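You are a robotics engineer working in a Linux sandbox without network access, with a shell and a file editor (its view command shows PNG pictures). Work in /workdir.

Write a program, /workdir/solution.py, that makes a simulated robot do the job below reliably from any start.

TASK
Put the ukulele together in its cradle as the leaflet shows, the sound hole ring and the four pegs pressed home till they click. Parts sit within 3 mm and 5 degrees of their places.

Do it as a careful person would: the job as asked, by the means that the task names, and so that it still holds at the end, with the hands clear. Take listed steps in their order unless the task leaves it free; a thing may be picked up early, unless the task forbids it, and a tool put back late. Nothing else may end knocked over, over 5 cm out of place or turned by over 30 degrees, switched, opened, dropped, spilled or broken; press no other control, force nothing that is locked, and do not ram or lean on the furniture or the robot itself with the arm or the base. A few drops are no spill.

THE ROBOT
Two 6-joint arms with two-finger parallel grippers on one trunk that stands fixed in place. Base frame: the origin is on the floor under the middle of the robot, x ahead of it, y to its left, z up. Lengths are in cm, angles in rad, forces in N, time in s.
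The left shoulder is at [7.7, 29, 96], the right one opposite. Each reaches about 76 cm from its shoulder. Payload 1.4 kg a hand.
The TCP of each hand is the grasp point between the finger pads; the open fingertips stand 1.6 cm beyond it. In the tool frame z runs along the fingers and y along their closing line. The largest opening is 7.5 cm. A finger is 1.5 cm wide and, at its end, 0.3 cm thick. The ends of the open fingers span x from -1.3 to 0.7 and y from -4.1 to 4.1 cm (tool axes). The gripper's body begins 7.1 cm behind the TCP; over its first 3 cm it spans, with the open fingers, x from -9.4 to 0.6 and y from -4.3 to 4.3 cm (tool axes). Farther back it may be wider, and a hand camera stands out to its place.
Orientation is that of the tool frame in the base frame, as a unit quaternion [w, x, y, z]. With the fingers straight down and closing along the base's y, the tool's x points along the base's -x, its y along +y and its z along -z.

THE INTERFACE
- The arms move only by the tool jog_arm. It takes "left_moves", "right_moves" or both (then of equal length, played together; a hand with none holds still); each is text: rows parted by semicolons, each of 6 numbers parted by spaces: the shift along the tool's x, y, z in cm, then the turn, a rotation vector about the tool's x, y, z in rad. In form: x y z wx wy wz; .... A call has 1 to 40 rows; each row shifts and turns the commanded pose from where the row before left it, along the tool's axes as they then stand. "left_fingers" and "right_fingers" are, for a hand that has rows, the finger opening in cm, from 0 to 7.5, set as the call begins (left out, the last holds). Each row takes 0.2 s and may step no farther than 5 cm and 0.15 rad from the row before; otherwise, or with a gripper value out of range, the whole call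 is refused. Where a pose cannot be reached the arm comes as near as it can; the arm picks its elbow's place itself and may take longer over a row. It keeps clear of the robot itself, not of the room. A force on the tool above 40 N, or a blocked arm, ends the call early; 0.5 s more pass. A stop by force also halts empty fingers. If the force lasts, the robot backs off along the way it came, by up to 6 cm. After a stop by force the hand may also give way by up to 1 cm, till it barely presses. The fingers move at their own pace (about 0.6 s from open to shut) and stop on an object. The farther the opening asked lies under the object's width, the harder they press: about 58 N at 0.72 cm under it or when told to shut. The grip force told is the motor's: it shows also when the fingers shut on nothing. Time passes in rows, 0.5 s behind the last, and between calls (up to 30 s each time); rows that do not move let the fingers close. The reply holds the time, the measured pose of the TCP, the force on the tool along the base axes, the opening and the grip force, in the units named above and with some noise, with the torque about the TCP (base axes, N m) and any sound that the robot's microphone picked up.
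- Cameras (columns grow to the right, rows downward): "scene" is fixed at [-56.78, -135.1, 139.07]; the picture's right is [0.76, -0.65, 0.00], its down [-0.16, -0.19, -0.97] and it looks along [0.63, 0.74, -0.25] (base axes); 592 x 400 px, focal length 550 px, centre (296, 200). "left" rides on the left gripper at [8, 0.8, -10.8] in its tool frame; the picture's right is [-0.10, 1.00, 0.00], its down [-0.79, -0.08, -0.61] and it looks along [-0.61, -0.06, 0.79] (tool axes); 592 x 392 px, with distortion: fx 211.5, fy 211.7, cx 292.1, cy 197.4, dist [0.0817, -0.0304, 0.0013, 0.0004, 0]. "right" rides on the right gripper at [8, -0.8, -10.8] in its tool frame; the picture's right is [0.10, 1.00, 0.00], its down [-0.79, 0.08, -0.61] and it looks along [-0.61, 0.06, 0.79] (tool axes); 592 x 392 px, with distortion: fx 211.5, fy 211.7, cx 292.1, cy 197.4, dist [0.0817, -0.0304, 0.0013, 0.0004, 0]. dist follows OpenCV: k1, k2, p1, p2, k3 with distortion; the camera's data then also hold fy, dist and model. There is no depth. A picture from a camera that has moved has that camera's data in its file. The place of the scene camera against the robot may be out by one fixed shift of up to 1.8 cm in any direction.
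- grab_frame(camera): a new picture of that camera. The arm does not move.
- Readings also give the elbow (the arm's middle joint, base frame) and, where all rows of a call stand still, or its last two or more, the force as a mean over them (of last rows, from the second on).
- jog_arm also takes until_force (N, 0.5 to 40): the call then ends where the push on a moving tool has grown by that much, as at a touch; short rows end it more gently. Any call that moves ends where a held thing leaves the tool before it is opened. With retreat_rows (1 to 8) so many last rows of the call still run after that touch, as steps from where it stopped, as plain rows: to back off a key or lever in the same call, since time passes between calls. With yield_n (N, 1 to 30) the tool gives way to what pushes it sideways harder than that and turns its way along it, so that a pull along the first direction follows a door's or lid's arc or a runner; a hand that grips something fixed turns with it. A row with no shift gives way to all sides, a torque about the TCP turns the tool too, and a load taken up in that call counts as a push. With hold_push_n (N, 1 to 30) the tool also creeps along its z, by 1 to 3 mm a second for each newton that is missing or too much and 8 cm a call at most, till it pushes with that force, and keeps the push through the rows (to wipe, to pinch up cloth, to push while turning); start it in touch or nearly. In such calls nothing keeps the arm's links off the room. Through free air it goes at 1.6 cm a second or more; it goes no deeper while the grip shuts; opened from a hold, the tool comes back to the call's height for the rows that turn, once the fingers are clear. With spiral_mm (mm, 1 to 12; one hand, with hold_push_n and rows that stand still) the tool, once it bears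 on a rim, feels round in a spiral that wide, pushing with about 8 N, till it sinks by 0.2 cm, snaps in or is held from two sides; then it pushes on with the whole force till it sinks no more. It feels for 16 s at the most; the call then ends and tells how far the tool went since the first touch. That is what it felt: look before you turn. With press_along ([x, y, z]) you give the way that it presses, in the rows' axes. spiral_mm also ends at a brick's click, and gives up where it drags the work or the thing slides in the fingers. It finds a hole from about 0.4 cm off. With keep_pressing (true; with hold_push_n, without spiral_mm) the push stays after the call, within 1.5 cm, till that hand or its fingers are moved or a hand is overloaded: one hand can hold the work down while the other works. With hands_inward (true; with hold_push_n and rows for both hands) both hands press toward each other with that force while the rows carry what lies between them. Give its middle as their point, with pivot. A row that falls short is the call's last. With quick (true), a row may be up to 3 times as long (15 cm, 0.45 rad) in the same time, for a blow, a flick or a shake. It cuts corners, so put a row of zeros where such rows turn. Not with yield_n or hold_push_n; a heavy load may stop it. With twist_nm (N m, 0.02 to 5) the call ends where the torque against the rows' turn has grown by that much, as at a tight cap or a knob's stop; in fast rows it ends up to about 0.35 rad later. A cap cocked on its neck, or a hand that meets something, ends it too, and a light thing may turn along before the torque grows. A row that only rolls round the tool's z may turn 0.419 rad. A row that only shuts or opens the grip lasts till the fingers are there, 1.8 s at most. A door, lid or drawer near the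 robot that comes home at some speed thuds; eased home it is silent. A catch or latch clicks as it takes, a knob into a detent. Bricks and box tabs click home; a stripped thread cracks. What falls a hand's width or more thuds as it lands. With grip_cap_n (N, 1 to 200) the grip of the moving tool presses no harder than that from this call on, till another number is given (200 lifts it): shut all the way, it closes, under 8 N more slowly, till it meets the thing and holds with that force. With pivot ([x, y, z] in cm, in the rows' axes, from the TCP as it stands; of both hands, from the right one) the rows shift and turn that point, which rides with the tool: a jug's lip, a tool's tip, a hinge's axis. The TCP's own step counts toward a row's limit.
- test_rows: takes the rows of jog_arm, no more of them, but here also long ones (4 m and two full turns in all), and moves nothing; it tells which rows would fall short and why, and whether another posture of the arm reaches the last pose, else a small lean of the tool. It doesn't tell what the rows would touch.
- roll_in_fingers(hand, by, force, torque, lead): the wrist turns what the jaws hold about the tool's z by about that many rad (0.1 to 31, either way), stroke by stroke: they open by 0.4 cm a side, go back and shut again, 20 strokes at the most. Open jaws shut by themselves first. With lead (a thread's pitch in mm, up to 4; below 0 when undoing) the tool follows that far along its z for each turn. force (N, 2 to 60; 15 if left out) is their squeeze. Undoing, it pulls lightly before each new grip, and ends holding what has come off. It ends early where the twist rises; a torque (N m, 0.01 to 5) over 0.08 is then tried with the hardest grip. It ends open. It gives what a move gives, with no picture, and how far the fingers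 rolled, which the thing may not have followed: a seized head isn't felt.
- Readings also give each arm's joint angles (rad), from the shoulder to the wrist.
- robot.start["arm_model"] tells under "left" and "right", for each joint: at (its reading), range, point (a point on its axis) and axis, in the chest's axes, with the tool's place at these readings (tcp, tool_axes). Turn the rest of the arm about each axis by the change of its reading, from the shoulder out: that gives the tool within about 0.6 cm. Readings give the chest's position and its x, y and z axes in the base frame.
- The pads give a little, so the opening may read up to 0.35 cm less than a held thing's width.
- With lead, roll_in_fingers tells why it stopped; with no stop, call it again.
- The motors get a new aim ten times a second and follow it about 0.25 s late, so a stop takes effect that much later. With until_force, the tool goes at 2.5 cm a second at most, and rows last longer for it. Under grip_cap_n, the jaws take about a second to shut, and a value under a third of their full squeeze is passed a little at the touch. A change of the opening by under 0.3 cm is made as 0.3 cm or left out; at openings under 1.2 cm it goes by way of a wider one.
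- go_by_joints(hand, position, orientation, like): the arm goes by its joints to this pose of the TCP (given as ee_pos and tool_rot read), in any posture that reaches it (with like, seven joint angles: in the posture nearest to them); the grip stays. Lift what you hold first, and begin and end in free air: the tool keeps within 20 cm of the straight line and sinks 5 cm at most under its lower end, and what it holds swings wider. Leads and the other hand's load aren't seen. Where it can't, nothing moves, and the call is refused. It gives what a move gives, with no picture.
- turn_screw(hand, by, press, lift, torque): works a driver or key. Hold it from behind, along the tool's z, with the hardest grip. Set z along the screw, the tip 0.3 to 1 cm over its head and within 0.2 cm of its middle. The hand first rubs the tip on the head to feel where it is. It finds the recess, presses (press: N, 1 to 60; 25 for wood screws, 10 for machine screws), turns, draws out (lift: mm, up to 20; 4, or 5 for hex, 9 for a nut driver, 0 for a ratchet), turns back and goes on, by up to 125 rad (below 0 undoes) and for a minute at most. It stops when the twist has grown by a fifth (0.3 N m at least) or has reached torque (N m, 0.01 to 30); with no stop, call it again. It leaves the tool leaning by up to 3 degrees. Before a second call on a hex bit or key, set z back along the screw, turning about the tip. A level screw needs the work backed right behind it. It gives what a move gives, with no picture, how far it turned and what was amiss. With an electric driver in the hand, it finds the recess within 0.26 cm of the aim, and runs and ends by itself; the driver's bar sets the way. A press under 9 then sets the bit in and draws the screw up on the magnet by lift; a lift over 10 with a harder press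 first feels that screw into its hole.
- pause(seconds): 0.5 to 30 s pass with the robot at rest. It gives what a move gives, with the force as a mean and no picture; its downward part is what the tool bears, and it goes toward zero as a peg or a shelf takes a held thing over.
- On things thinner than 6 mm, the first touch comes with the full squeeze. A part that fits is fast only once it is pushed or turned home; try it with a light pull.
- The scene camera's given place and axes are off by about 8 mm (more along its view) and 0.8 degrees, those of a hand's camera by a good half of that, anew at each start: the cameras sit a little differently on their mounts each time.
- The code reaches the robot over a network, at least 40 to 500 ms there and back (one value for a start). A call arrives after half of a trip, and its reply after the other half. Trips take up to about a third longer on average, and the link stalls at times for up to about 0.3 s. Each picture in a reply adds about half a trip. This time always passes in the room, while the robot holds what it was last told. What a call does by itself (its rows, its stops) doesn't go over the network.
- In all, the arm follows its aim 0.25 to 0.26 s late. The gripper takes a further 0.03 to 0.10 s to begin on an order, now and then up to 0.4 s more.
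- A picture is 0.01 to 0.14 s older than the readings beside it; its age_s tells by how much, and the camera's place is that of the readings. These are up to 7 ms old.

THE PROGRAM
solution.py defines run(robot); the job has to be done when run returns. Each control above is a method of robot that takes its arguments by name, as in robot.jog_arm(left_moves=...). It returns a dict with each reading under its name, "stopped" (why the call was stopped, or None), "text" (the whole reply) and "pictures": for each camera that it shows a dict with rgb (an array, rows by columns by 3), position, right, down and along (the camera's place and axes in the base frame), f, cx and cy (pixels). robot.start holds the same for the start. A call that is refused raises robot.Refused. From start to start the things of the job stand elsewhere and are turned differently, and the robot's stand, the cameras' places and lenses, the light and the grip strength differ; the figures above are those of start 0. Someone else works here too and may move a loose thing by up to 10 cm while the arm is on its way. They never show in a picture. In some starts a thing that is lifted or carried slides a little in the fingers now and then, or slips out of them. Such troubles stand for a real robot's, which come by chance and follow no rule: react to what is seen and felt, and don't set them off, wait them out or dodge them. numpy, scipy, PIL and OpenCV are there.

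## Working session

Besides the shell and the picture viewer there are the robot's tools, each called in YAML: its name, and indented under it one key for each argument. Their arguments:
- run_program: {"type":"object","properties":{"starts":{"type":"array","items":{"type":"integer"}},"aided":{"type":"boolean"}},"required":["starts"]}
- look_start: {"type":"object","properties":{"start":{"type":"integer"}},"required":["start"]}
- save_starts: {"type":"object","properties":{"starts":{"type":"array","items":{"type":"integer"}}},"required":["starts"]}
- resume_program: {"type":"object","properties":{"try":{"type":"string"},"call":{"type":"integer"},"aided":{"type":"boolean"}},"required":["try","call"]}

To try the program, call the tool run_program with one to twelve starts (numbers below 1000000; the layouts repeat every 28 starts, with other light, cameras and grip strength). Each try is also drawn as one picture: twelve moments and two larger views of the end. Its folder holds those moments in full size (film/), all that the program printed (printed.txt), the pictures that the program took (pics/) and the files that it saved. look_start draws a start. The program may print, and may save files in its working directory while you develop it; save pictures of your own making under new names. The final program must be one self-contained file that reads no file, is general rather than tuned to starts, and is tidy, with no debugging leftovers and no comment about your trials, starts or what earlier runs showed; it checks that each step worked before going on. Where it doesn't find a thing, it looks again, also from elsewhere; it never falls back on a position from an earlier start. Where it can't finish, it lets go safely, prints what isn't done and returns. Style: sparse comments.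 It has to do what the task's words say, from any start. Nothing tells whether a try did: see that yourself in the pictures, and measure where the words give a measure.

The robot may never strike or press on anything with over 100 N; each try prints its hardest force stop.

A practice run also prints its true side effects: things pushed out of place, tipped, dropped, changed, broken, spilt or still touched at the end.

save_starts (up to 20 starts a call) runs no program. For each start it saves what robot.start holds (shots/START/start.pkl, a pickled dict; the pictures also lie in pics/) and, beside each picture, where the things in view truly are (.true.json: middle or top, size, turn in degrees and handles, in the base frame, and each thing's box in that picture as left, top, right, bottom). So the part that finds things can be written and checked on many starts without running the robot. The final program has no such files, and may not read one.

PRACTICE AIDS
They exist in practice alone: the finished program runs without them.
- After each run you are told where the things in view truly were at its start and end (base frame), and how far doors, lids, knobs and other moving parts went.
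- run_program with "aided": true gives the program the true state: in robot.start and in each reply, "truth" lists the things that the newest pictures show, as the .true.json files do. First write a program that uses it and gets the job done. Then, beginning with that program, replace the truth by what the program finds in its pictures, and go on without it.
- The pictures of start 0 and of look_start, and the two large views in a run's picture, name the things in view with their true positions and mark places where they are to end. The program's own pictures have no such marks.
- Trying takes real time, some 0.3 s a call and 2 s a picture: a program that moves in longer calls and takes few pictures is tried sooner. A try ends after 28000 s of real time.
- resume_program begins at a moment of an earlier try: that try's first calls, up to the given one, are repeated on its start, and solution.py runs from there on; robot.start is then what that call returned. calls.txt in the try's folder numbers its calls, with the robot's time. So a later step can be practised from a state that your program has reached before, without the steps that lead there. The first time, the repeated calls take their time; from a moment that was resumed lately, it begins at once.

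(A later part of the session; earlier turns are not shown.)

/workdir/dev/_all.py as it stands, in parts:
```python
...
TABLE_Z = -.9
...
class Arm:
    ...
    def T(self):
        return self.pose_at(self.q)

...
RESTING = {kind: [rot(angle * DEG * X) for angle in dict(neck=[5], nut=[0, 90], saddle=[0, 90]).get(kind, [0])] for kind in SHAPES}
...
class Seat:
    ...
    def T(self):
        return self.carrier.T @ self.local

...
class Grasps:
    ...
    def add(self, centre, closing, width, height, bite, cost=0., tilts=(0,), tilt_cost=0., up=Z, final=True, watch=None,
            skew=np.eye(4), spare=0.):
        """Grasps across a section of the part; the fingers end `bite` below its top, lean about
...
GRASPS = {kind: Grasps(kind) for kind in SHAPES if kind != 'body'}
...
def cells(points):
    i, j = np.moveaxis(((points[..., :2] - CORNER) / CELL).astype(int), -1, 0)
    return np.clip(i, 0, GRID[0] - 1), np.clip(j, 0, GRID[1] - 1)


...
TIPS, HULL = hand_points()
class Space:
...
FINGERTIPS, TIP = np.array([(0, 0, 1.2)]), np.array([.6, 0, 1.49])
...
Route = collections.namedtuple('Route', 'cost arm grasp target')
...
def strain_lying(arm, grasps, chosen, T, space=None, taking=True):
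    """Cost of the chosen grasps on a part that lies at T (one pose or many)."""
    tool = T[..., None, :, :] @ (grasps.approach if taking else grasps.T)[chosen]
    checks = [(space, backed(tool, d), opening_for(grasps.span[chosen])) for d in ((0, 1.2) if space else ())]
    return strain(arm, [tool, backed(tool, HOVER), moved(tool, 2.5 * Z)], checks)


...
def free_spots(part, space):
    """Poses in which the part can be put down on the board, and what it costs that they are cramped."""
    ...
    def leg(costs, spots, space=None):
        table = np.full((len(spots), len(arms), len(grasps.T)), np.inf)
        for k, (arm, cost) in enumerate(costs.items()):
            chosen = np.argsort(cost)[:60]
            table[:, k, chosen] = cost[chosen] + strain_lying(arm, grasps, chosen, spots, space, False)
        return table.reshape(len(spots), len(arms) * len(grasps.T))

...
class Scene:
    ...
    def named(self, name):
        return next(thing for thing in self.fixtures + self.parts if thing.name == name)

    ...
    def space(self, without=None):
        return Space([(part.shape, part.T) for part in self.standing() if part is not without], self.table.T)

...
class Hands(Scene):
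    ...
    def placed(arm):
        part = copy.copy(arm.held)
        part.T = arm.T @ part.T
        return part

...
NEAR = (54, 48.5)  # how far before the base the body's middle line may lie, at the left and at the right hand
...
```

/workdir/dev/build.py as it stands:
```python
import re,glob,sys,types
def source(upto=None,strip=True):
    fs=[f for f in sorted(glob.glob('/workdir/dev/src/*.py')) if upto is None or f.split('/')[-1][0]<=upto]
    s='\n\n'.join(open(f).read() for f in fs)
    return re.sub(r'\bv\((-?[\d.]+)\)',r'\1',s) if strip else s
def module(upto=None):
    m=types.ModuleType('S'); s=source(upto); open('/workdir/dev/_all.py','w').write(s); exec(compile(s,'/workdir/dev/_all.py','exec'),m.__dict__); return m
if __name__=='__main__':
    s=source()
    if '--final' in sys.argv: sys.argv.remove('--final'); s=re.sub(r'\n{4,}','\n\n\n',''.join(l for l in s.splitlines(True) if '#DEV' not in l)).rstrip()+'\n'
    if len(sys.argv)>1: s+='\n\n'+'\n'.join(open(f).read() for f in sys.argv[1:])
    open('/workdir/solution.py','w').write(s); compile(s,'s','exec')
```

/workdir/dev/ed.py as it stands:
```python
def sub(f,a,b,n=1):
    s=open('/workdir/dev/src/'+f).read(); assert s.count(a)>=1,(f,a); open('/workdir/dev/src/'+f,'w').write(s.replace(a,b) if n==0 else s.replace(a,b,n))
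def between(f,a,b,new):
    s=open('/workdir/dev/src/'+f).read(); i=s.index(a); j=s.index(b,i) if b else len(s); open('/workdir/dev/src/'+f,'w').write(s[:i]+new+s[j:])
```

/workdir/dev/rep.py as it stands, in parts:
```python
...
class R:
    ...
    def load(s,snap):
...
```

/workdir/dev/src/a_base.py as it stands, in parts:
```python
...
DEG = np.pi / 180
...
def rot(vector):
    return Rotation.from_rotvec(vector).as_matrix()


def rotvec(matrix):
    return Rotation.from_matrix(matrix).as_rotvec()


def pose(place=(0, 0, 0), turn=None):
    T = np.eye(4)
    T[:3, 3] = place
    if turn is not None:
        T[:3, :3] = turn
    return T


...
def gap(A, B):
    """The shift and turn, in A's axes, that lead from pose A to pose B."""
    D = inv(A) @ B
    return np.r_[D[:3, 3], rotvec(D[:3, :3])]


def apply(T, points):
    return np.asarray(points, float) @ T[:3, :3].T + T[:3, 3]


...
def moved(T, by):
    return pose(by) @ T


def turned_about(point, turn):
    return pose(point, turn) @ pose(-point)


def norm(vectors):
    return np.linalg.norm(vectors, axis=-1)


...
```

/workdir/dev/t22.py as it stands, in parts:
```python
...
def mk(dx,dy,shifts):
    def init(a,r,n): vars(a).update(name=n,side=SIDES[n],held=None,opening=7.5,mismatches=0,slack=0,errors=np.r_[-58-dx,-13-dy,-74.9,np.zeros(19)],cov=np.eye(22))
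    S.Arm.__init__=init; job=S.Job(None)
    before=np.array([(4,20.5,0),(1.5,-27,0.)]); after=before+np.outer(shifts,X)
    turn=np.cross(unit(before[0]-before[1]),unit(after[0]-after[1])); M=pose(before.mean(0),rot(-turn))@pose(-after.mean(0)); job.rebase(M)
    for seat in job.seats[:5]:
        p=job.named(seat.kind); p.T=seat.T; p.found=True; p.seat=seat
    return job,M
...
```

```bash
cd /workdir/dev; cat src/h_scene.py src/a_base.py; cat t22.py t23.py run_a.py s.sh
```

```text
# ---------------------------------------------------------------- the scene

PARK = ((22, 42, 99), 30, 0)
THIN = ('nut', 'saddle', 'peg')
SEARCHED = ((4, 21), (-10, 22), (-15, -5), (-13, -24), (11, 13), (-5, -46), (3, -25), (12, 0), (-24, 5), (2, -48), (-24, -30), (0, 0))


def poses_of(bodies):
    return {body: (body.T, body.cov) for body in bodies}


def restore(poses):
    for body, (T, cov) in poses.items():
        body.move_to(T)
        body.cov = cov


class Scene:
    """What is known of the kit, and the moves that serve to see it."""

    def __init__(self, robot):
        self.robot, self.arms = robot, [Arm(robot, name) for name in SIDES]
        self.arms[0].partner, self.arms[1].partner = self.arms[::-1]
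        self.body = Part('body')
        self.body.found = True
        self.fixtures = [Thing(name, shape, mute=name in ('table', 'rails')) for name, shape in FIXTURES.items()] + [self.body]
        self.parts = [Part(kind) for kind in ('neck', 'fretboard', 'ring', 'bridge', 'peg', 'peg', 'peg', 'peg', 'nut', 'saddle')]
        self.table, self.neck = self.named('table'), self.named('neck')
        self.views, self.random = [], np.random.default_rng(0)

    def named(self, name):
        return next(thing for thing in self.fixtures + self.parts if thing.name == name)

    def standing(self):
        return [part for part in self.parts if part.found and not part.riding]

    def things(self, arm):
        return self.fixtures + self.standing() + ([arm.held] if arm.held else []) + hand_things(arm.opening)

    def space(self, without=None):
        return Space([(part.shape, part.T) for part in self.standing() if part is not without], self.table.T)

    def picture(self, arm):
        view = View(self.robot.grab_frame(camera=arm.name)['pictures'][arm.name], arm.T, arm.mount)
        view.cov, view.opening = arm.doubt()[1] + spread(.1, .2), arm.opening
        dump(self, arm, view) #DEV
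        return view

    def station(self, arm, place, heading, lean):
        """Goes to a pose given in the base frame, well above the table."""
        arm.swing(backward(arm.side, pose(np.multiply(place, (1, arm.side, 1)), leaning(heading * arm.side * DEG, lean * DEG))), 7.5)

    def locate(self, arm):
        """Finds the camera's place on the hand and the board's place before the arm."""
        for place, lean in (((40, 25, 97), 16), ((36, 18, 102), 10), ((42, 32, 104), 8), ((34, 26, 96), 24)):
            self.station(arm, place, 0, lean)
            view, hand = self.picture(arm), hand_things(arm.opening)
            start, cov = view.T, view.cov
            fingers, mounts, view.mount = hand_things(arm.opening, False), [], np.eye(4)
            for x, z in itertools.product((-.4, .4), (-1.3, 0, 1.3)):
                view.T, view.cov = arm.mount @ pose((0, x, z)), spread(.5, .25)
                mounts.append((agreement(view.fit(fingers, [view], (16, 10, 6, 3, 2)), fingers)[0], view.T))
            share, view.mount = max(mounts, key=lambda mount: mount[0])
            log('mount', share, gap(arm.mount, view.mount)) #DEV
            for seed in range(3 * (share > .75)):
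                view.T, view.cov = start, cov
                align_by_colour(view, hand, seed)
                view.cov = spread(1.5, 3)
                view.fit(self.fixtures + hand, [view], (16, 10))
                view.cov = spread(1., 2)
                if agreement(view.fit(self.fixtures + hand, [view], (10, 6, 3)), self.fixtures)[0] > .6:
                    arm.mount = view.mount
                    arm.learn(view.T, view.cov)
                    arm.mismatches = 0
                    self.views.append(view)
                    log('located', arm.name, arm.errors[:3], arm.errors[3:9] / DEG) #DEV
                    return
        raise Trouble('the board was not found')

    def park(self, arm):
        T = arm.pose_at(backward(arm.side, pose(np.multiply(PARK[0], (1, arm.side, 1)), leaning(PARK[1] * arm.side * DEG, 0))))
        if norm(gap(arm.T, T)[:3]) > 3:
            self.travel(arm, T, alone=False)

    def raised(self, arm, T, height):
        """Joint angles for a pose above T, drawn toward the shoulder as far as the reach demands."""
        inward = unit((shoulder(arm.side) + arm.errors[:3] - T[:3, 3]) * (1, 1, 0))
        options = arm.joints(np.array([moved(T, height * (Z + share * inward)) for share in (0, .15, .3, .6, -.3, -.6)]))
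        return options[np.argmax(np.minimum(leeway(options), .1))]

    def travel(self, arm, T, opening=None, alone=True):
        """Takes the hand to a pose, over whatever lies between; to be alone, it sends the other one aside."""
        if alone:
            self.park(arm.partner)
        space, goal = self.space(), arm.joints(T)
        load = apply(arm.held.T, arm.held.shape.points) if arm.held else np.zeros((0, 3))
        width, best = max(arm.opening, opening or 0), None
        for up, down in sorted(itertools.product((0, 3, 6, 10, 15), repeat=2), key=sum):
            stops = [self.raised(arm, arm.T, up), self.raised(arm, T, down)]
            poses = np.array([arm.pose_at(q) for q in np.linspace(*stops, 4 + int(abs(stops[1] - stops[0]).max() / .06))])
            room = space.room(arm, moved(poses, -1.2 * Z), width, load).min()
            if leeway(stops[1]) > -.05 and (leeway(stops[0]) > -.05 or not up) and (best is None or room > best[0]):
                best = room, up, down, stops
                if room == len(MARGINS):
                    break
        if best is None or best[0] < 1:
            raise Trouble('there is no free way for the %s hand' % arm.name)
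        _, up, down, stops = best
        log('travel', arm.name, best[:3], T[:3, 3]) #DEV
        if up:
            arm.line(arm.pose_at(stops[0]), 2.5)
        arm.swing(stops[1] if down else goal, opening)
        if down:
            arm.line(T, 2.)

    def match(self, view, things, free):
        """Fits a view and the free parts; where that is poor, again with a wider reach or with the neck swung in its joint."""
        only = self.fixtures + [thing for part in free for thing in part.group()]
        before, swinging, best = poses_of([view, *free]), self.neck.seat and self.neck in free, (-1,)
        for reaches, swing in [((12, 6, 3, 2), 0), ((24, 16, 10, 6, 3, 2), 0)] + [((12, 6, 3, 2), a) for a in (-1.2, 1.2, -2.4, 2.4) if swinging]:
            restore(before)
            self.neck.move_to(self.neck.T @ pose(turn=rot(swing * DEG * Z)))
            view.cov = view.cov * (reaches[0] / 12) ** 3
            result = view.fit(things, [view, *free], reaches, only)
            share = agreement(result, {*self.fixtures, *(part for part in free if not part.riding and result[part][0] > .5)})[0]
            score = min(share, result[self.neck][0] if swinging and result[self.neck][1] > 40 else 1)
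            if score > best[0] + .04:
                best = score, share, result, poses_of(before)
            if score > .55:
                break
        restore(best[3])
        return best[1:3]

    def look(self, arm, *focus):
        """Takes a picture and corrects the arm's pose and the near parts' by it; the parts in focus have to show."""
        view, things = self.picture(arm), self.things(arm)
        riders = [rider for part in [self.body, *self.parts] for rider in part.riders]
        free = [part for part in [self.body, *self.parts] if part in things and part not in riders and
                (part in focus or part.riding or view.range_of(part) < 30)]
        for part in free:
            part.expect(part in focus)
        before = poses_of([view, *free])
        share, result = self.match(view, things, free)
        count = 0 #DEV
        log('look', arm.name, '%.2f %d' % (share, count), gap(before[view][0], view.T) * (1, 1, 1, 57, 57, 57), *['%s %.2f %d' % (p.name, *result[p]) for p in free]) #DEV
        if share < .45:
            restore(before)
            snap(view, things) #DEV
            arm.mismatches += 1
            raise Trouble('a picture does not match the scene')
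        arm.mismatches = 0
        arm.learn(view.T, view.cov)
        self.views = self.views[-5:] + [view]
        if arm.held: log('  held', gap(before[arm.held][0], arm.held.T) * (1, 1, 1, 57, 57, 57), apply(arm.T @ arm.held.T, arm.held.middle), np.arcsin((arm.T @ arm.held.T)[2, :2]) / DEG, truth(arm.held)) #DEV
        for part in free:
            if part is not self.body and not part.seat and result[part][0] < (.35 if part.riding and part.name == 'nut' else .7) and result[part][1] > 12:
                self.refit(view, things, part, result[part][0], *before[part])
        snap(view, things) #DEV
        for part in focus:
            if not part.found:
                raise Trouble('the %s is not where it was' % part.name)
        return view

    def refit(self, view, things, part, share, T, cov):
        """Tries wider for a part that fits badly, and gives it up if it is clearly gone."""
        best = share, part.T, part.cov
        for k in range(8):
            part.move_to(T)
            part.cov = cov
            if part.riding:
                part.cov = cov + part.slide(.4, 16)
            else:
                part.loosen(.4, 6 if part.name not in ('neck', 'fretboard') else 2)
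            if k:
                part.move_to(T @ step(self.random.multivariate_normal(np.zeros(6), part.cov)))
            share = view.fit(things, [part], (10, 6, 3, 2), part.group())[part][0]
            if share > best[0] + .08:
                best = share, part.T, part.cov
        share, T, part.cov = best
        part.move_to(T)
        there, shown = presence(view, things, part)
        log('  refit', part.name, share, there, shown) #DEV
        if shown > .3 and (share < .35 or share < .55 and there < .4):
            self.lose(part)

    def lose(self, part):
        part.last_seen = next((apply(arm.T, part.place) for arm in self.arms if arm.held is part), part.place)
        part.found, self.views = False, self.views[-1:]

    def face(self, part, view):
        """Turns a part that looks much alike from both sides round, if the picture speaks for that."""
        things, T, options = self.fixtures + self.standing() + hand_things(view.opening), part.T, []
        for turn in HALF_TURNS[:2]:
            part.T, part.cov = T @ turn, part.doubt(.1, 1)
            share = view.fit(things, [part], (3, 2), [part])[part][0]
            options.append((share + min(presence(view, things, part)[0], 1), part.T))
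        log('  face', options[0][0], options[1][0]) #DEV
        part.T = options[int(options[1][0] > options[0][0] + .08)][1]

    def guesses(self, part, view, known):
        """Poses that a missing part may have, with the height of what it would lie on: first its holders, then by colour."""
        yield [(T, None) for T in HOLDERS.get(part.name, []) if all(norm(T[:3, 3] - other.T[:3, 3]) > 1 for other in self.standing())]
        heights = self.space().heights
        for floors in [(0, TABLE_Z)] + [(TOP, TOP + .56)] * (part.handled and part.name != 'neck'):
            evidence, found = unexplained(view, known, part.name in THIN and floors[0] == 0), []
            for floor, turn in itertools.product(floors, RESTING[part.name]):
                allowed = lambda plan: ~kept_out(plan, self.table.T) & ((floor <= 0) | (abs(heights[cells(plan)] - floor) < .35))
                found += [(T, floor) for T in candidates(view, evidence, part.shape, turn, floor, allowed, 4)]
            yield found

    def spot(self, part, view):
        """The best pose that one picture offers for a missing part: its score, the pose, its covariance and flatness."""
        known, best = self.fixtures + self.standing() + hand_things(view.opening), (0,)
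        for guesses in self.guesses(part, view, known):
            for part.T, floor in guesses:
                level = part.floor()
                if floor in (0, TABLE_Z) and level not in (floor, None):
                    continue
                part.flat, part.cov = floor is None or level == floor and part.name not in ('neck', 'peg'), part.doubt(.03, .3)
                part.loosen(*((.1, 1) if floor is None else (.6, 3 if part.name in ('neck', 'fretboard') else 9)))
                share, count = view.fit(known + [part], [part], (4, 2) if floor is None else (10, 6, 3, 2), [part], 2)[part]
                there, shown = presence(view, known + [part], part)
                score = share * min(there / .75, 1) * min(shown / .6, 1) * min(count / 25, 1) * min(42 / view.range_of(part), 1) ** .5
                if kept_out(part.place[:2], self.table.T) or part.name == 'saddle' and floor is None and there < .7:
                    score = 0
                if score > best[0] and not any(norm(part.place - place) < 1.5 for place in part.not_at):
                    best = score, part.T, part.cov, part.flat
            if best[0] > .75:
                break
        return best

    def viewpoint(self, point, nearest, along):
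        """An arm and a pose from which its camera has a free and near view of a point, from above or along a direction."""
        space, options = self.space(), []
        for arm in self.arms:
            heading = np.arctan2(*(point - shoulder(arm.side) - arm.errors[:3])[1::-1])
            draws = self.random.uniform((-.6, -.15, .15, nearest), (.6, .9, .62, 44), (400, 4))
            turns = np.array([leaning(heading + a, lean) for a, lean, _, _ in draws])
            rays = (turns @ rot(-draws[:, 2:3] * Y))[..., 2]
            poses = np.array([pose(point - d * ray - R @ arm.mount[:3, 3], R) for R, ray, d in zip(turns, rays, draws[:, 3])])
            sight = point - rays[:, None] * np.arange(1.5, 16, .5)[:, None]
            able = (leeway(arm.joints(poses)) > .1) & (space.room(arm, moved(poses, -2.5 * Z), 7.5) == len(MARGINS))
            cost = draws[:, 3] + rays @ (14 * Z if along is None else -45 * along) + 30 * (sight[..., 2] < space.heights[cells(sight)]).any(1) + 5 * abs(draws[:, 0])
            cost += 6 * (norm(arm.T[:3, 3] - poses[:, :3, 3]) > 30) + 12 * (norm(arm.T[:3, 3] - poses[:, :3, 3]) < 5)
            options += [(c, arm, T) for c, T in zip(cost[able], poses[able])]
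        if not options:
            raise Trouble('a place cannot be looked at')
        return min(options, key=lambda option: option[0])[1:]

    def look_at(self, point, *focus, nearest=19, along=None):
        arm, T = self.viewpoint(np.array(point, float), nearest, along)
        self.travel(arm, T, 7.5)
        return self.look(arm, *focus)

    def glance(self, point):
        try:
            return [self.look_at(point)]
        except Trouble:
            if any(arm.mismatches > 1 for arm in self.arms):
                raise
            return []

    def find(self, part, looks=40):
        """Seeks a part in the latest pictures, then in new ones from all over the board.

        A weak find, and a thin part outside its holder, count only if a second picture shows the same.
        """
        places = [np.r_[place, 0] if place[0] < 10 else apply(self.table.T, (*place, 0)) for place in SEARCHED]
        homes = [apply(T, part.middle) for T in HOLDERS.get(part.name, [])]
        if part.last_seen is not None:
            places = sorted(places + [part.last_seen], key=lambda place: norm(place - part.last_seen))
        part.not_at, suspect, views = part.not_at[-2:], None, self.views
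        for k in range(looks):
            score, *found = max([(0,)] + [self.spot(part, view) for view in views], key=lambda result: result[0])
            middle = apply(found[0], part.middle) if score > .45 else None
            log('find', part.name, score, middle) #DEV
            again = suspect is not None and middle is not None and norm(middle - suspect) < 1.5
            plain = part.name not in THIN or middle is not None and any(norm(middle - home) < .5 for home in homes)
            if score > .6 and again or score > .72 and plain:
                part.found, (part.T, part.cov, part.flat) = True, found
                return True
            if suspect is not None:
                part.not_at.append(suspect)
            if k % 14 == 13:
                part.not_at = []
            suspect = None if again else middle
            if suspect is None:
                places.append(places.pop(0))
            views = self.glance(places[-1] if suspect is None else suspect)
        return False


SNAPS = [0] #DEV
DUMPS = [] #DEV
def dump(job, arm, view): #DEV
    DUMPS.append(dict(arm=arm.name, snap=SNAPS[0] + 1, T=view.T, cov=view.cov, mount=view.mount, opening=view.opening, table=job.table.T, parts=[(p.T, p.cov, p.found, p.riding, p.flat, p.seat and job.seats.index(p.seat)) for p in job.parts + [job.body]], truth=TRUTH.get('now'))) #DEV
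def snap(view, things): #DEV
    import sys; sys.path.insert(0, '/workdir/dev'); import viz #DEV
    SNAPS[0] += 1; cv2.imwrite('o%03d.jpg' % SNAPS[0], viz.overlay(None, view, things, 2, spacing=3)); log('  snap', SNAPS[0]) #DEV
"""Assembles the ukulele kit.

Lengths are in cm. The world frame is the work board's: its origin lies on the board under the
middle of the body, x points away from the robot, y to the body's tail, z up.
"""
import collections
import copy
import itertools

import cv2
import numpy as np
from scipy.spatial import ConvexHull, cKDTree
from scipy.spatial.transform import Rotation

DEG = np.pi / 180
X, Y, Z = np.eye(3)


def rot(vector):
    return Rotation.from_rotvec(vector).as_matrix()


def rotvec(matrix):
    return Rotation.from_matrix(matrix).as_rotvec()


def pose(place=(0, 0, 0), turn=None):
    T = np.eye(4)
    T[:3, 3] = place
    if turn is not None:
        T[:3, :3] = turn
    return T


def inv(T):
    return pose(-T[:3, :3].T @ T[:3, 3], T[:3, :3].T)


def step(d):
    return pose(d[:3], rot(d[3:]))


def gap(A, B):
    """The shift and turn, in A's axes, that lead from pose A to pose B."""
    D = inv(A) @ B
    return np.r_[D[:3, 3], rotvec(D[:3, :3])]


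def apply(T, points):
    return np.asarray(points, float) @ T[:3, :3].T + T[:3, 3]


def backed(T, distance):
    return T @ pose(-distance * Z)


def moved(T, by):
    return pose(by) @ T


def turned_about(point, turn):
    return pose(point, turn) @ pose(-point)


def norm(vectors):
    return np.linalg.norm(vectors, axis=-1)


def unit(vectors):
    return vectors / (norm(vectors)[..., None] + 1e-12)


def spread(shift, turn):
    """Covariance of a pose from deviations in cm and degrees."""
    return np.diag(np.r_[np.broadcast_to(shift, 3), np.broadcast_to(turn, 3) * DEG] ** 2)


LOG = open('log.txt', 'w') if __name__ != 'S' else None #DEV
def log(*a): #DEV
    if LOG: print(*[np.array2string(np.asarray(x), precision=2, suppress_small=True, max_line_width=200, floatmode='fixed') if isinstance(x, (float, np.ndarray, np.floating)) else x for x in a], file=LOG, flush=True) #DEV
import build,numpy as np,sys,time
S=build.module(); globals().update({k:v for k,v in vars(S).items() if k[:2]!='__'})
def mk(dx,dy,shifts):
    def init(a,r,n): vars(a).update(name=n,side=SIDES[n],held=None,opening=7.5,mismatches=0,slack=0,errors=np.r_[-58-dx,-13-dy,-74.9,np.zeros(19)],cov=np.eye(22))
    S.Arm.__init__=init; job=S.Job(None)
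    before=np.array([(4,20.5,0),(1.5,-27,0.)]); after=before+np.outer(shifts,X)
    turn=np.cross(unit(before[0]-before[1]),unit(after[0]-after[1])); M=pose(before.mean(0),rot(-turn))@pose(-after.mean(0)); job.rebase(M)
    for seat in job.seats[:5]:
        p=job.named(seat.kind); p.T=seat.T; p.found=True; p.seat=seat
    return job,M
if __name__=='__main__':
  for dx,dy,xy in ((0,0,(11.2,15)),(0,5,(12.4,23.8)),(0,-5,(11.2,18)),(5,-5,(11,18)),(-5,5,(13.6,7.7)),(0,0,(14,8))):
    job,M=mk(dx,dy,[min(n-58-dx,0) for n in NEAR]); p=job.named('saddle'); row=[]
    for yaw in range(0,180,15):
        p.T=M@pose((*xy,TABLE_Z),rot(yaw*DEG*Z)); p.found=True
        r=plan(job.arms,p,job.seats[5],job.space(p))
        g=GRASPS['saddle']; row.append('%d:%.1f%s'%(yaw,r.cost,'' if r.arm is None else '(%d,s%d%s%s)'%(round(np.arcsin(g.T[r.grasp][2,0])/DEG),round((g.span-g.width)[r.grasp]*40),'L'*int(g.width[r.grasp]>1),'' if isinstance(r.target,tuple) else '>')))
    print(dx,dy,xy,' '.join(row),flush=True)
from t22 import *
def row(dx,dy,xy,flat):
    job,M=mk(dx,dy,[min(n-58-dx,0) for n in NEAR]); p=job.named('saddle'); row=[]
    for yaw in range(0,180,15):
        p.T=M@(pose((*xy,TABLE_Z+.15),rot(yaw*DEG*Z)@rot(np.pi/2*X))@pose(-.55*Z) if flat else pose((*xy,TABLE_Z),rot(yaw*DEG*Z))); p.found=True
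        r=plan(job.arms,p,job.seats[5],job.space(p))
        g=GRASPS['saddle']; k=r.grasp
        row.append('%d:%.1f%s'%(yaw,r.cost,'' if r.arm is None else '(%d,s%d,t%d%s%s)'%(round(np.arcsin(g.T[k][2,0])/DEG),*(rotvec((g.approach[k]@inv(g.T[k]))[:3,:3])/DEG)[[2,0]].round(),'L'*int(g.width[k]>1),'' if isinstance(r.target,tuple) else '>')))
    print(dx,dy,xy,flat,' '.join(row),flush=True)
for a in ((0,-5,(11.4,17.5),1),(0,0,(-12,15),1),(0,0,(5,16),1)): row(*a)
_run=run; _Job=Job
def run(robot):
    import traceback,pickle,os,time
    global checkpoint,Job
    class Count:
        n=0; start=robot.start; Refused=robot.Refused; pics=0; k=0
        def __getattr__(s,k):
            def f(**a):
                Count.n+=1; Count.pics+=k=='grab_frame'; r=getattr(robot,k)(**a)
                if r.get('truth'): TRUTH['now']=r['truth']['things'] if isinstance(r['truth'],dict) else r['truth']
                return r
            return f
    t0=time.time(); cfg=eval(open('/workdir/dev/cfg.txt').read()); cfg={**cfg.get('all',{}),**cfg.get(int(os.getcwd().split('start')[-1]),{})}
    TRUTH['also']=cfg.get('also',('body',))
    class Stop(Exception): pass
    global log
    log0=log
    def log(*a):
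        log0(*a); Count.tr=getattr(Count,'tr',0)+(a[0]=='TROUBLE')
        if Count.tr>cfg.get('troubles',99) and a[0]=='TROUBLE': raise Stop
    def checkpoint(job):
        Count.k+=1; P=job.parts+[job.body]
        pickle.dump(dict(n=Count.n,k=Count.k,table=job.table.T,hauls=job.hauls,clicked=[s.clicked for s in job.seats],arms=[{a:v for a,v in vars(x).items() if a not in('robot','held','partner')} for x in job.arms],
            parts=[dict({a:v for a,v in vars(p).items() if a not in('shape','seat','riders','tried')},seat=p.seat and job.seats.index(p.seat),riders=[job.parts.index(r) for r in p.riders]) for p in P]),open('ck%d.pkl'%Count.k,'wb'))
        done=sum(bool(s.part) for s in job.seats)
        log('CHECKPOINT',Count.k,'done',done,'call',Count.n,'pics',Count.pics,'t',int(time.time()-t0))
        pickle.dump(DUMPS,open('dumps.pkl','wb'))
        if done>=cfg.get('stop',99) or Count.k>=cfg.get('stopk',99): raise Stop
    if cfg.get('ck'):
        d=pickle.load(open(cfg['ck'],'rb')); Count.n=d['n']; Count.k=d['k']-2; Arm.__init__=lambda s,r,n:vars(s).update(d['arms'][n=='right'],robot=r,held=None)
        def Job(r):
            job=_Job(r); job.table.T=d['table']; job.hauls=d['hauls']; job.located=set(job.arms)
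            for s,c in zip(job.seats,d['clicked']): s.clicked=c
            for p,v in zip(job.parts+[job.body],d['parts']):
                vars(p).update(v,seat=None if v['seat'] is None else job.seats[v['seat']],riders=[job.parts[r] for r in v['riders']])
                if p.seat: p.seat.part=p
            exec(cfg.get('code',''),globals(),locals())
            return job
    try: _run(Count())
    except Stop: pass
    except Exception: print(traceback.format_exc()[-500:])
    pickle.dump(DUMPS,open('dumps.pkl','wb'))
#!/bin/bash
# s.sh run-glob [pattern] : short summary
for d in /workdir/runs/$1; do echo == $d; cat $d/printed.txt | tail -3; sed 's/  */ /g; s/\[ /[/g; s/, /,/g' $d/log.txt | grep "${2:-^TROUBLE\|^ROUTE\|^RELEASED\|^PRESSED\|^PEG\|^ASKEW\|^HAULED\|^INSPECT\|^ !}" | cut -c1-${3:-170}; done
```

```bash
cd /workdir/dev; cat > t24.py <<'E'
from t22 import *
def dbg(dx,dy,xy,yaw):
    job,M=mk(dx,dy,[min(n-58-dx,0) for n in NEAR]); p=job.named('saddle')
    z=TABLE_Z if xy[0]>9.5 else 0
    p.T=(M if z else np.eye(4))@pose((*xy,z+.15),rot(yaw*DEG*Z)@rot(np.pi/2*X))@pose(-.55*Z); p.found=True
    g=GRASPS['saddle']; space=job.space(p)
    up=np.flatnonzero(g.up@p.T[2,:3]>.6)
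    spots,extra=free_spots(p,space)
    for arm in job.arms[:1]:
        c0=strain_lying(arm,g,up,p.T); c=strain_lying(arm,g,up,p.T,space)
        a=strain_lying(arm,g,up,spots,None,False); b=strain_lying(arm,g,up,spots,space,False)
        print(yaw,len(spots))
        for k,i in enumerate(up):
            if np.isfinite(c0[k]): print('  ',k,'tool z in part',g.T[i][:3,2].round(2),'x',g.T[i][:3,0].round(2),'take %.1f %.1f'%(c0[k],c[k]),'put',np.isfinite(a[:,k]).sum(),np.isfinite(b[:,k]).sum(), 'tip',apply(g.T[i],TIP).round(2))
dbg(0,-5,(11.4,17.5),102)
dbg(0,0,(-12,15),90)
E
python t24.py
```

```text
102 1255
   0 tool z in part [ 0.   -0.5   0.87] x [ 0.   -0.87 -0.5 ] take 0.0 inf put 0 0 tip [ 0.   -0.12  1.02]
   1 tool z in part [ 0.   -0.61  0.79] x [ 0.   -0.79 -0.61] take 0.0 inf put 0 0 tip [ 0.   -0.12  0.94]
   2 tool z in part [ 0.   -0.71  0.71] x [ 0.   -0.71 -0.71] take 0.0 inf put 0 0 tip [ 0.   -0.12  0.89]
   3 tool z in part [ 0.   -0.79  0.61] x [ 0.   -0.61 -0.79] take 0.7 inf put 0 0 tip [ 0.   -0.12  0.85]
   51 tool z in part [ 0.   -0.5  -0.87] x [ 0.   -0.87  0.5 ] take 0.0 inf put 315 182 tip [ 0.   -0.12  0.82]
   52 tool z in part [ 0.   -0.61 -0.79] x [ 0.   -0.79  0.61] take 0.0 inf put 264 138 tip [ 0.   -0.12  0.9 ]
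   53 tool z in part [ 0.   -0.71 -0.71] x [ 0.   -0.71  0.71] take 0.0 inf put 226 7 tip [ 0.   -0.12  0.95]
   54 tool z in part [ 0.   -0.79 -0.61] x [ 0.   -0.61  0.79] take 0.1 inf put 193 0 tip [ 0.   -0.12  0.99]
90 1255
   0 tool z in part [ 0.   -0.5   0.87] x [ 0.   -0.87 -0.5 ] take 1.2 inf put 0 0 tip [ 0.   -0.12  1.02]
   1 tool z in part [ 0.   -0.61  0.79] x [ 0.   -0.79 -0.61] take 0.5 0.6 put 0 0 tip [ 0.   -0.12  0.94]
   2 tool z in part [ 0.   -0.71  0.71] x [ 0.   -0.71 -0.71] take 0.0 0.0 put 0 0 tip [ 0.   -0.12  0.89]
   3 tool z in part [ 0.   -0.79  0.61] x [ 0.   -0.61 -0.79] take 0.0 0.0 put 0 0 tip [ 0.   -0.12  0.85]
   4 tool z in part [ 0.   -0.87  0.5 ] x [ 0.   -0.5  -0.87] take 0.0 0.0 put 0 0 tip [ 0.   -0.12  0.8 ]
   5 tool z in part [ 0.   -0.92  0.38] x [ 0.   -0.38 -0.92] take 0.0 0.3 put 0 0 tip [ 0.   -0.12  0.72]
   6 tool z in part [ 0.   -0.97  0.26] x [ 0.   -0.26 -0.97] take 0.0 0.3 put 0 0 tip [ 0.   -0.12  0.55]
   7 tool z in part [ 0.   -0.99  0.13] x [ 0.   -0.13 -0.99] take 0.0 0.3 put 0 0 tip [ 0.   -0.12  0.37]
   8 tool z in part [ 0. -1.  0.] x [ 0.  0. -1.] take 0.0 1.2 put 15 0 tip [ 0.   -0.12  0.28]
   9 tool z in part [ 0.   -0.99 -0.13] x [ 0.    0.13 -0.99] take 0.0 inf put 91 0 tip [0.   0.04 0.18]
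   10 tool z in part [ 0.   -0.97 -0.26] x [ 0.    0.26 -0.97] take 0.2 inf put 169 0 tip [0.   0.19 0.02]
   51 tool z in part [ 0.   -0.5  -0.87] x [ 0.   -0.87  0.5 ] take 1.5 inf put 369 205 tip [ 0.   -0.12  0.82]
   52 tool z in part [ 0.   -0.61 -0.79] x [ 0.   -0.79  0.61] take 0.7 0.8 put 304 159 tip [ 0.   -0.12  0.9 ]
   53 tool z in part [ 0.   -0.71 -0.71] x [ 0.   -0.71  0.71] take 0.1 0.2 put 256 6 tip [ 0.   -0.12  0.95]
   54 tool z in part [ 0.   -0.79 -0.61] x [ 0.   -0.61  0.79] take 0.0 0.0 put 217 0 tip [ 0.   -0.12  0.99]
   55 tool z in part [ 0.   -0.87 -0.5 ] x [ 0.   -0.5   0.87] take 0.0 0.0 put 181 0 tip [ 0.   -0.12  1.04]
   56 tool z in part [ 0.   -0.92 -0.38] x [ 0.   -0.38  0.92] take 0.0 0.0 put 136 0 tip [ 0.   -0.12  1.12]
   57 tool z in part [ 0.   -0.97 -0.26] x [ 0.   -0.26  0.97] take 0.0 0.3 put 89 0 tip [ 0.   -0.12  1.29]
   58 tool z in part [ 0.   -0.99 -0.13] x [ 0.   -0.13  0.99] take 0.0 0.3 put 50 0 tip [ 0.   -0.12  1.47]
   59 tool z in part [ 0. -1.  0.] x [0. 0. 1.] take 0.0 0.7 put 0 0 tip [ 0.   -0.12  1.56]
   60 tool z in part [ 0.   -0.99  0.13] x [0.   0.13 0.99] take 0.0 1.6 put 0 0 tip [0.   0.04 1.66]
   61 tool z in part [ 0.   -0.97  0.26] x [0.   0.26 0.97] take 0.1 inf put 0 0 tip [0.   0.19 1.82]
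   62 tool z in part [ 0.   -0.92  0.38] x [0.   0.38 0.92] take 1.5 inf put 0 0 tip [0.   0.34 1.93]
```

```bash
cd /workdir/dev; cat > t25.py <<'E'
from t22 import *
def dbg(dx,dy,xy,yaw):
    job,M=mk(dx,dy,[min(n-58-dx,0) for n in NEAR]); p=job.named('saddle')
    z=TABLE_Z if xy[0]>9.5 else 0
    p.T=(M if z else np.eye(4))@pose((*xy,z+.15),rot(yaw*DEG*Z)@rot(np.pi/2*X))@pose(-.55*Z); p.found=True
    g=GRASPS['saddle']; space=job.space(p); print(p.place,TABLE_Z)
    up=np.flatnonzero(g.up@p.T[2,:3]>.6)
    for k in (52,53,54):
        T=p.T@g.approach[up[k]]
        for name,P,m in (('tips',TIPS,space.fine[0]),('hull',HULL,space.coarse[0])):
            q=apply(T,P[:,:3]+np.outer(P[:,3],Y)*2.8); bad=q[:,2]<=m[cells(q)]
            print(k,name,[(tuple(a.round(1)),tuple(b.round(2)),round(float(c),2)) for a,b,c in zip(P[bad],q[bad],m[cells(q)][bad])][:4])
dbg(0,-5,(11.4,17.5),102)
E
python t25.py | sed 's/np.float64//g'; grep -n "TABLE_Z\s*=" src/*; grep -n "FIXTURES" -A14 src/b_shapes.py | tail -40; python - <<'E'
import json
for s in (3,):
    import glob
    for f in glob.glob('/workdir/shots/%d/pics/*scene*.true.json'%s):
        for t in json.load(open(f))['things'] if isinstance(json.load(open(f)),dict) else json.load(open(f)): print({k:v for k,v in t.items() if k!='box'})
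E
```

```text
[15.68913239 19.11741722 -0.75      ] -0.9
52 tips []
52 hull [(((9.0), (-2.0), (-9.8), (0.0)), ((2.66), (12.64), (-0.67)), 0.15), (((9.0), (0.0), (-9.8), (0.0)), ((2.02), (14.54), (-0.67)), 0.15), (((9.0), (2.0), (-9.8), (0.0)), ((1.39), (16.43), (-0.67)), 0.15), (((10.4), (-2.0), (-11.4), (0.0)), ((0.64), (11.96), (-0.8)), 5.75)]
53 tips []
53 hull [(((10.4), (-2.0), (-11.4), (0.0)), ((0.73), (11.99), (1.31)), 5.75), (((10.0), (-2.0), (-13.0), (0.0)), ((-0.07), (11.72), (2.73)), 5.75)]
54 tips []
54 hull [(((10.4), (-2.0), (-11.4), (0.0)), ((1.1), (12.12), (3.39)), 5.75), (((10.0), (-2.0), (-13.0), (0.0)), ((0.47), (11.91), (4.9)), 5.75)]
src/b_shapes.py:122:TABLE_Z = -.9
261:FIXTURES = dict(
262-    table=table_shape(), board=board_shape(), cradle=cradle_shape(),
263-    neck_rest=crutch_shape(0, v(-25.96), v(-28.05), v(2.93), v(2.41), v(3.79), v(4.92)),
264-    neck_stand=crutch_shape(-16.5, v(-31.99), v(-34.03), v(2.98), v(2.49), v(2.37), v(3.52)),
265-    peg_rests=peg_rests_shape(), nut_holder=holder_shape(-3.5, v(2.31)), saddle_holder=holder_shape(4, v(2.69)),
266-    rails=rails_shape())
267-SHAPES = dict(body=body_shape(), neck=neck_shape(), fretboard=fretboard_shape(), nut=strip_shape(3.6, v(0.51), BLACK),
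268-              ring=ring_shape(), bridge=bridge_shape(), saddle=strip_shape(4.4, v(0.3), BONE), peg=peg_shape())
269-FINGERS = {side: finger_shape(side) for side in (-1, 1)}
270-PALM = palm_shape()
{'name': 'ukulele neck', 'centre': [41.5, -24.2, 77.2], 'size': [31.5, 4.6, 4.7], 'yaw': -90.0, 'tilt': 0, 'foot_top_z': [74.9, 79.6]}
{'name': 'ukulele fretboard', 'centre': [40.0, 20.0, 76.0], 'size': [21.0, 4.6, 0.6], 'yaw': -90.0, 'tilt': 0, 'foot_top_z': [75.7, 76.2]}
{'name': 'ebony string nut', 'centre': [54.5, 28.5, 76.2], 'size': [0.5, 3.6, 1.1], 'yaw': -90.0, 'tilt': 0, 'foot_top_z': [75.7, 76.8]}
{'name': 'ukulele bridge', 'centre': [48.0, -24.5, 75.4], 'size': [2.2, 6.8, 1.0], 'yaw': -168.0, 'tilt': 0, 'foot_top_z': [74.9, 75.8]}
{'name': 'sound hole ring', 'centre': [54.6, 35.3, 75.1], 'size': [5.6, 5.6, 1.1], 'yaw': -153.0, 'tilt': 16, 'foot_top_z': [73.5, 76.7]}
{'name': 'friction peg', 'centre': [51.3, -40.0, 76.5], 'size': [1.9, 1.1, 7.3], 'yaw': 0.0, 'tilt': 90, 'foot_top_z': [75.9, 77.0]}
{'name': 'friction peg', 'centre': [55.5, -40.0, 76.5], 'size': [1.9, 1.1, 7.3], 'yaw': 0.0, 'tilt': 90, 'foot_top_z': [75.9, 77.0]}
{'name': 'friction peg', 'centre': [59.7, -40.0, 76.5], 'size': [1.9, 1.1, 7.3], 'yaw': 0.0, 'tilt': 90, 'foot_top_z': [75.9, 77.0]}
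{'name': 'friction peg', 'centre': [63.9, -40.0, 76.5], 'size': [1.9, 1.1, 7.3], 'yaw': 0.0, 'tilt': 90, 'foot_top_z': [75.9, 77.0]}
{'name': 'ukulele body', 'centre': [58.0, 8.0, 78.0], 'size': [24.0, 16.0, 6.2], 'yaw': -90.0, 'tilt': 0, 'foot_top_z': [74.9, 81.1]}
{'name': 'ukulele work board', 'centre': [51.5, -6.0, 76.9], 'size': [80.0, 32.0, 5.8], 'yaw': -90.0, 'tilt': 0, 'foot_top_z': [74.0, 79.8]}
```

```bash
cd /workdir/dev; cat ed.py; cat > /tmp/e1.py <<'E'
from ed import sub, between
sub('f_parts', """        for up, flip in itertools.product((Y, -Y), (0, np.pi)):
            self.add((0, 0, .92), X, length, thickness, thickness - .02, 1., up=up, final=False, skew=turned_about(.55 * Z, rot(flip * Y)))
""", """        for up, flip in itertools.product((Y, -Y), (0, np.pi)):
            for yaw in (0, 8, -8):
                self.add((0, 0, .92), X, length, thickness, thickness - .02, 1. + .15 * abs(yaw), up=up, final=False,
                         skew=turned_about(.55 * Z, rot((flip + yaw * DEG) * Y)), spare=.02 * abs(yaw))
        for up, yaw in itertools.product((Y, -Y), (0, 15, -15, 30, -30)):
            self.add((0, 0, .55), Z, 1.1, thickness, thickness - .02, 1. + .08 * abs(yaw), up=up, final=False,
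                     skew=turned_about(.55 * Z, rot(yaw * DEG * Y)), spare=.025 * abs(yaw))
""")
sub('g_space', """def free_spots(part, space):
    \"\"\"Poses in which the part can be put down on the board, and what it costs that they are cramped.\"\"\"
    turn = RESTING[part.name][0]
""", """def free_spots(part, space, turn):
    \"\"\"Poses in which the part can be put down on the board, and what it costs that they are cramped.\"\"\"
""")
between('g_space', "    spots, extra = free_spots(part, space)\n", "    return min(routes, key=lambda route: route.cost)\n\n\ndef vice", """    ways = [(RESTING[part.name][0], fit)]
    if lies_on_side(part):
        raising = (grasps.up @ part.T[2, :3] > .6) & (grasps.T[:, 2, 2] < -.75) & (grasps.width > 3) & (grasps.span == grasps.width)
        ways.append((rot(np.sign(part.T[2, 1]) * np.pi / 2 * X), dict.fromkeys(arms, np.where(raising, 8, np.inf))))
    for turn, onward in ways:
        spots, extra = free_spots(part, space, turn)
        extra = extra + 2.5 + .004 * norm(part.place - spots[:, :3, :3] @ part.middle - spots[:, :3, 3])
        first = np.argsort(extra + leg(take, spots).min(1) + leg(onward, spots).min(1).clip(0, 20))[:80]
        put, total = leg(take, spots[first], space), extra[first] + leg(onward, spots[first], space).min(1).clip(0, 20)
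        for spot, costs, rest in zip(spots[first], put, total):
            k, grasp = divmod(costs.argmin(), len(grasps.T))
            routes.append(Route(costs.min() + rest, arms[k], grasp, spot))
""")
sub('g_space', "def plan(arms, part", """def lies_on_side(part):
    return part.name in ('nut', 'saddle') and abs(part.T[2, 2]) < .6


def plan(arms, part""")
sub('i_hands', """            d = gap(spot, part.T)
            part.T = moved(spot @ pose(turn=rot(d[5] * Z)), (part.place - apply(spot, part.middle)) * (1, 1, 0))
""", """            middle, yaw = apply(spot, part.middle), rotvec(part.T[:3, :3] @ spot[:3, :3].T)[2]
            part.T = moved(turned_about(middle, rot(yaw * Z)) @ spot, (part.place - middle) * (1, 1, 0))
""")
sub('i_hands', """        spots, cost = free_spots(part, space)
""", """        placed = self.placed(arm)
        spots, cost = free_spots(part, space, rot(np.sign(placed.T[2, 1]) * np.pi / 2 * X) if lies_on_side(placed) else RESTING[part.name][0])
""")
E
PYTHONPATH=. python /tmp/e1.py; sed -i 's/p.T=M@(pose((\*xy,TABLE_Z+.15)/p.T=(M if xy[0]>9.5 else pose(.9*Z))@(pose((*xy,TABLE_Z+.15)/; s/\[\[2,0\]\]/[[1,0]]/' t23.py; sed -i "s/'' if isinstance(r.target,tuple) else '>'/'' if isinstance(r.target,tuple) else '>' if r.target[2,2]>.6 else '_'/" t23.py;  time python t23.py
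```

```text
def sub(f,a,b,n=1):
    s=open('/workdir/dev/src/'+f).read(); assert s.count(a)>=1,(f,a); open('/workdir/dev/src/'+f,'w').write(s.replace(a,b) if n==0 else s.replace(a,b,n))
def between(f,a,b,new):
    s=open('/workdir/dev/src/'+f).read(); i=s.index(a); j=s.index(b,i) if b else len(s); open('/workdir/dev/src/'+f,'w').write(s[:i]+new+s[j:])
0 -5 (11.4, 17.5) 1 0:inf 15:inf 30:inf 45:5.4(45,s180,t0L>) 60:5.3(45,s180,t0L>) 75:inf 90:inf 105:inf 120:inf 135:inf 150:inf 165:inf
0 0 (-12, 15) 1 0:inf 15:5.3(45,s180,t0L>) 30:4.9(45,s180,t0L>) 45:4.9(45,s180,t0L>) 60:4.9(45,s180,t0L>) 75:4.9(45,s180,t0L>) 90:5.1(45,s180,t0L>) 105:5.1(45,s180,t0L>) 120:5.0(45,s180,t0L>) 135:5.0(45,s180,t0L>) 150:5.2(45,s180,t0L>) 165:inf
0 0 (5, 16) 1 0:inf 15:5.7(45,s180,t0L>) 30:5.1(45,s180,t0L>) 45:5.6(45,s180,t0L>) 60:6.2(45,s180,t0L>) 75:inf 90:inf 105:inf 120:inf 135:inf 150:inf 165:infTraceback (most recent call last):
  File "/tmp/e1.py", line 2, in <module>
    sub('f_parts', """        for up, flip in itertools.product((Y, -Y), (0, np.pi)):
    ~~~^^^^^^^^^^^^^^^^^^^^^^^^^^^^^^^^^^^^^^^^^^^^^^^^^^^^^^^^^^^^^^^^^^^^^^^^^^^^^^
                self.add((0, 0, .92), X, length, thickness, thickness - .02, 1., up=up, final=False, skew=turned_about(.55 * Z, rot(flip * Y)))
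                ^^^^^^^^^^^^^^^^^^^^^^^^^^^^^^^^^^^^^^^^^^^^^^^^^^^^^^^^^^^^^^^^^^^^^^^^^^^^^^^^^^^^^^^^^^^^^^^^^^^^^^^^^^^^^^^^^^^^^^^^^^^^^^^
    ...<6 lines>...
                         skew=turned_about(.55 * Z, rot(yaw * DEG * Y)), spare=.025 * abs(yaw))
                         ^^^^^^^^^^^^^^^^^^^^^^^^^^^^^^^^^^^^^^^^^^^^^^^^^^^^^^^^^^^^^^^^^^^^^^
    """)
    ^^^^
  File "/workdir/dev/ed.py", line 2, in sub
    s=open('/workdir/dev/src/'+f).read(); assert s.count(a)>=1,(f,a); open('/workdir/dev/src/'+f,'w').write(s.replace(a,b) if n==0 else s.replace(a,b,n))
      ~~~~^^^^^^^^^^^^^^^^^^^^^^^
FileNotFoundError: [Errno 2] No such file or directory: '/workdir/dev/src/f_parts'

real	0m22.415s
user	0m25.955s
sys	0m1.068s
```

```bash
cd /workdir/dev; sed -i "s#'/workdir/dev/src/'+f#'/workdir/dev/src/'+f.removesuffix('.py')+'.py'#g" ed.py; PYTHONPATH=. python /tmp/e1.py;  time python t23.py
```

```text
0 -5 (11.4, 17.5) 1 0:12.3(0,s0,t0L_) 15:13.5(0,s-15,t0L_) 30:14.7(0,s-30,t0L_) 45:5.4(45,s180,t0L>) 60:5.3(45,s180,t0L>) 75:12.2(52,s180,t0L_) 90:7.2(45,s-172,t0L>) 105:6.9(45,s172,t0L>) 120:14.3(0,s15,t0L_) 135:13.1(0,s0,t0L_) 150:12.7(0,s0,t0L_) 165:12.4(0,s0,t0L_)
0 0 (-12, 15) 1 0:11.7(90,s0,t0L_) 15:5.3(45,s180,t0L>) 30:4.9(45,s180,t0L>) 45:4.9(45,s180,t0L>) 60:4.9(45,s180,t0L>) 75:4.9(45,s180,t0L>) 90:5.1(45,s180,t0L>) 105:5.1(45,s180,t0L>) 120:5.0(45,s180,t0L>) 135:5.0(45,s180,t0L>) 150:5.2(45,s180,t0L>) 165:11.7(-82,s0,t0L_)
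0 0 (5, 16) 1 0:12.5(0,s0,t0L_) 15:5.7(45,s180,t0L>) 30:5.1(45,s180,t0L>) 45:5.6(45,s180,t0L>) 60:6.2(45,s180,t0L>) 75:12.2(0,s0,t0L_) 90:13.2(0,s15,t0L_) 105:12.0(0,s0,t0L_) 120:12.2(0,s0,t0L_) 135:24.0(-75,s0,t0L_) 150:12.1(75,s180,t0L_) 165:12.1(0,s0,t0L_)
real	0m34.570s
user	0m36.701s
sys	0m2.323s
```

```bash
cd /workdir/dev; echo "{'all':dict(also=('neck',),troubles=7)}" > cfg.txt; python build.py run_a.py
```

```text
(no output)
```

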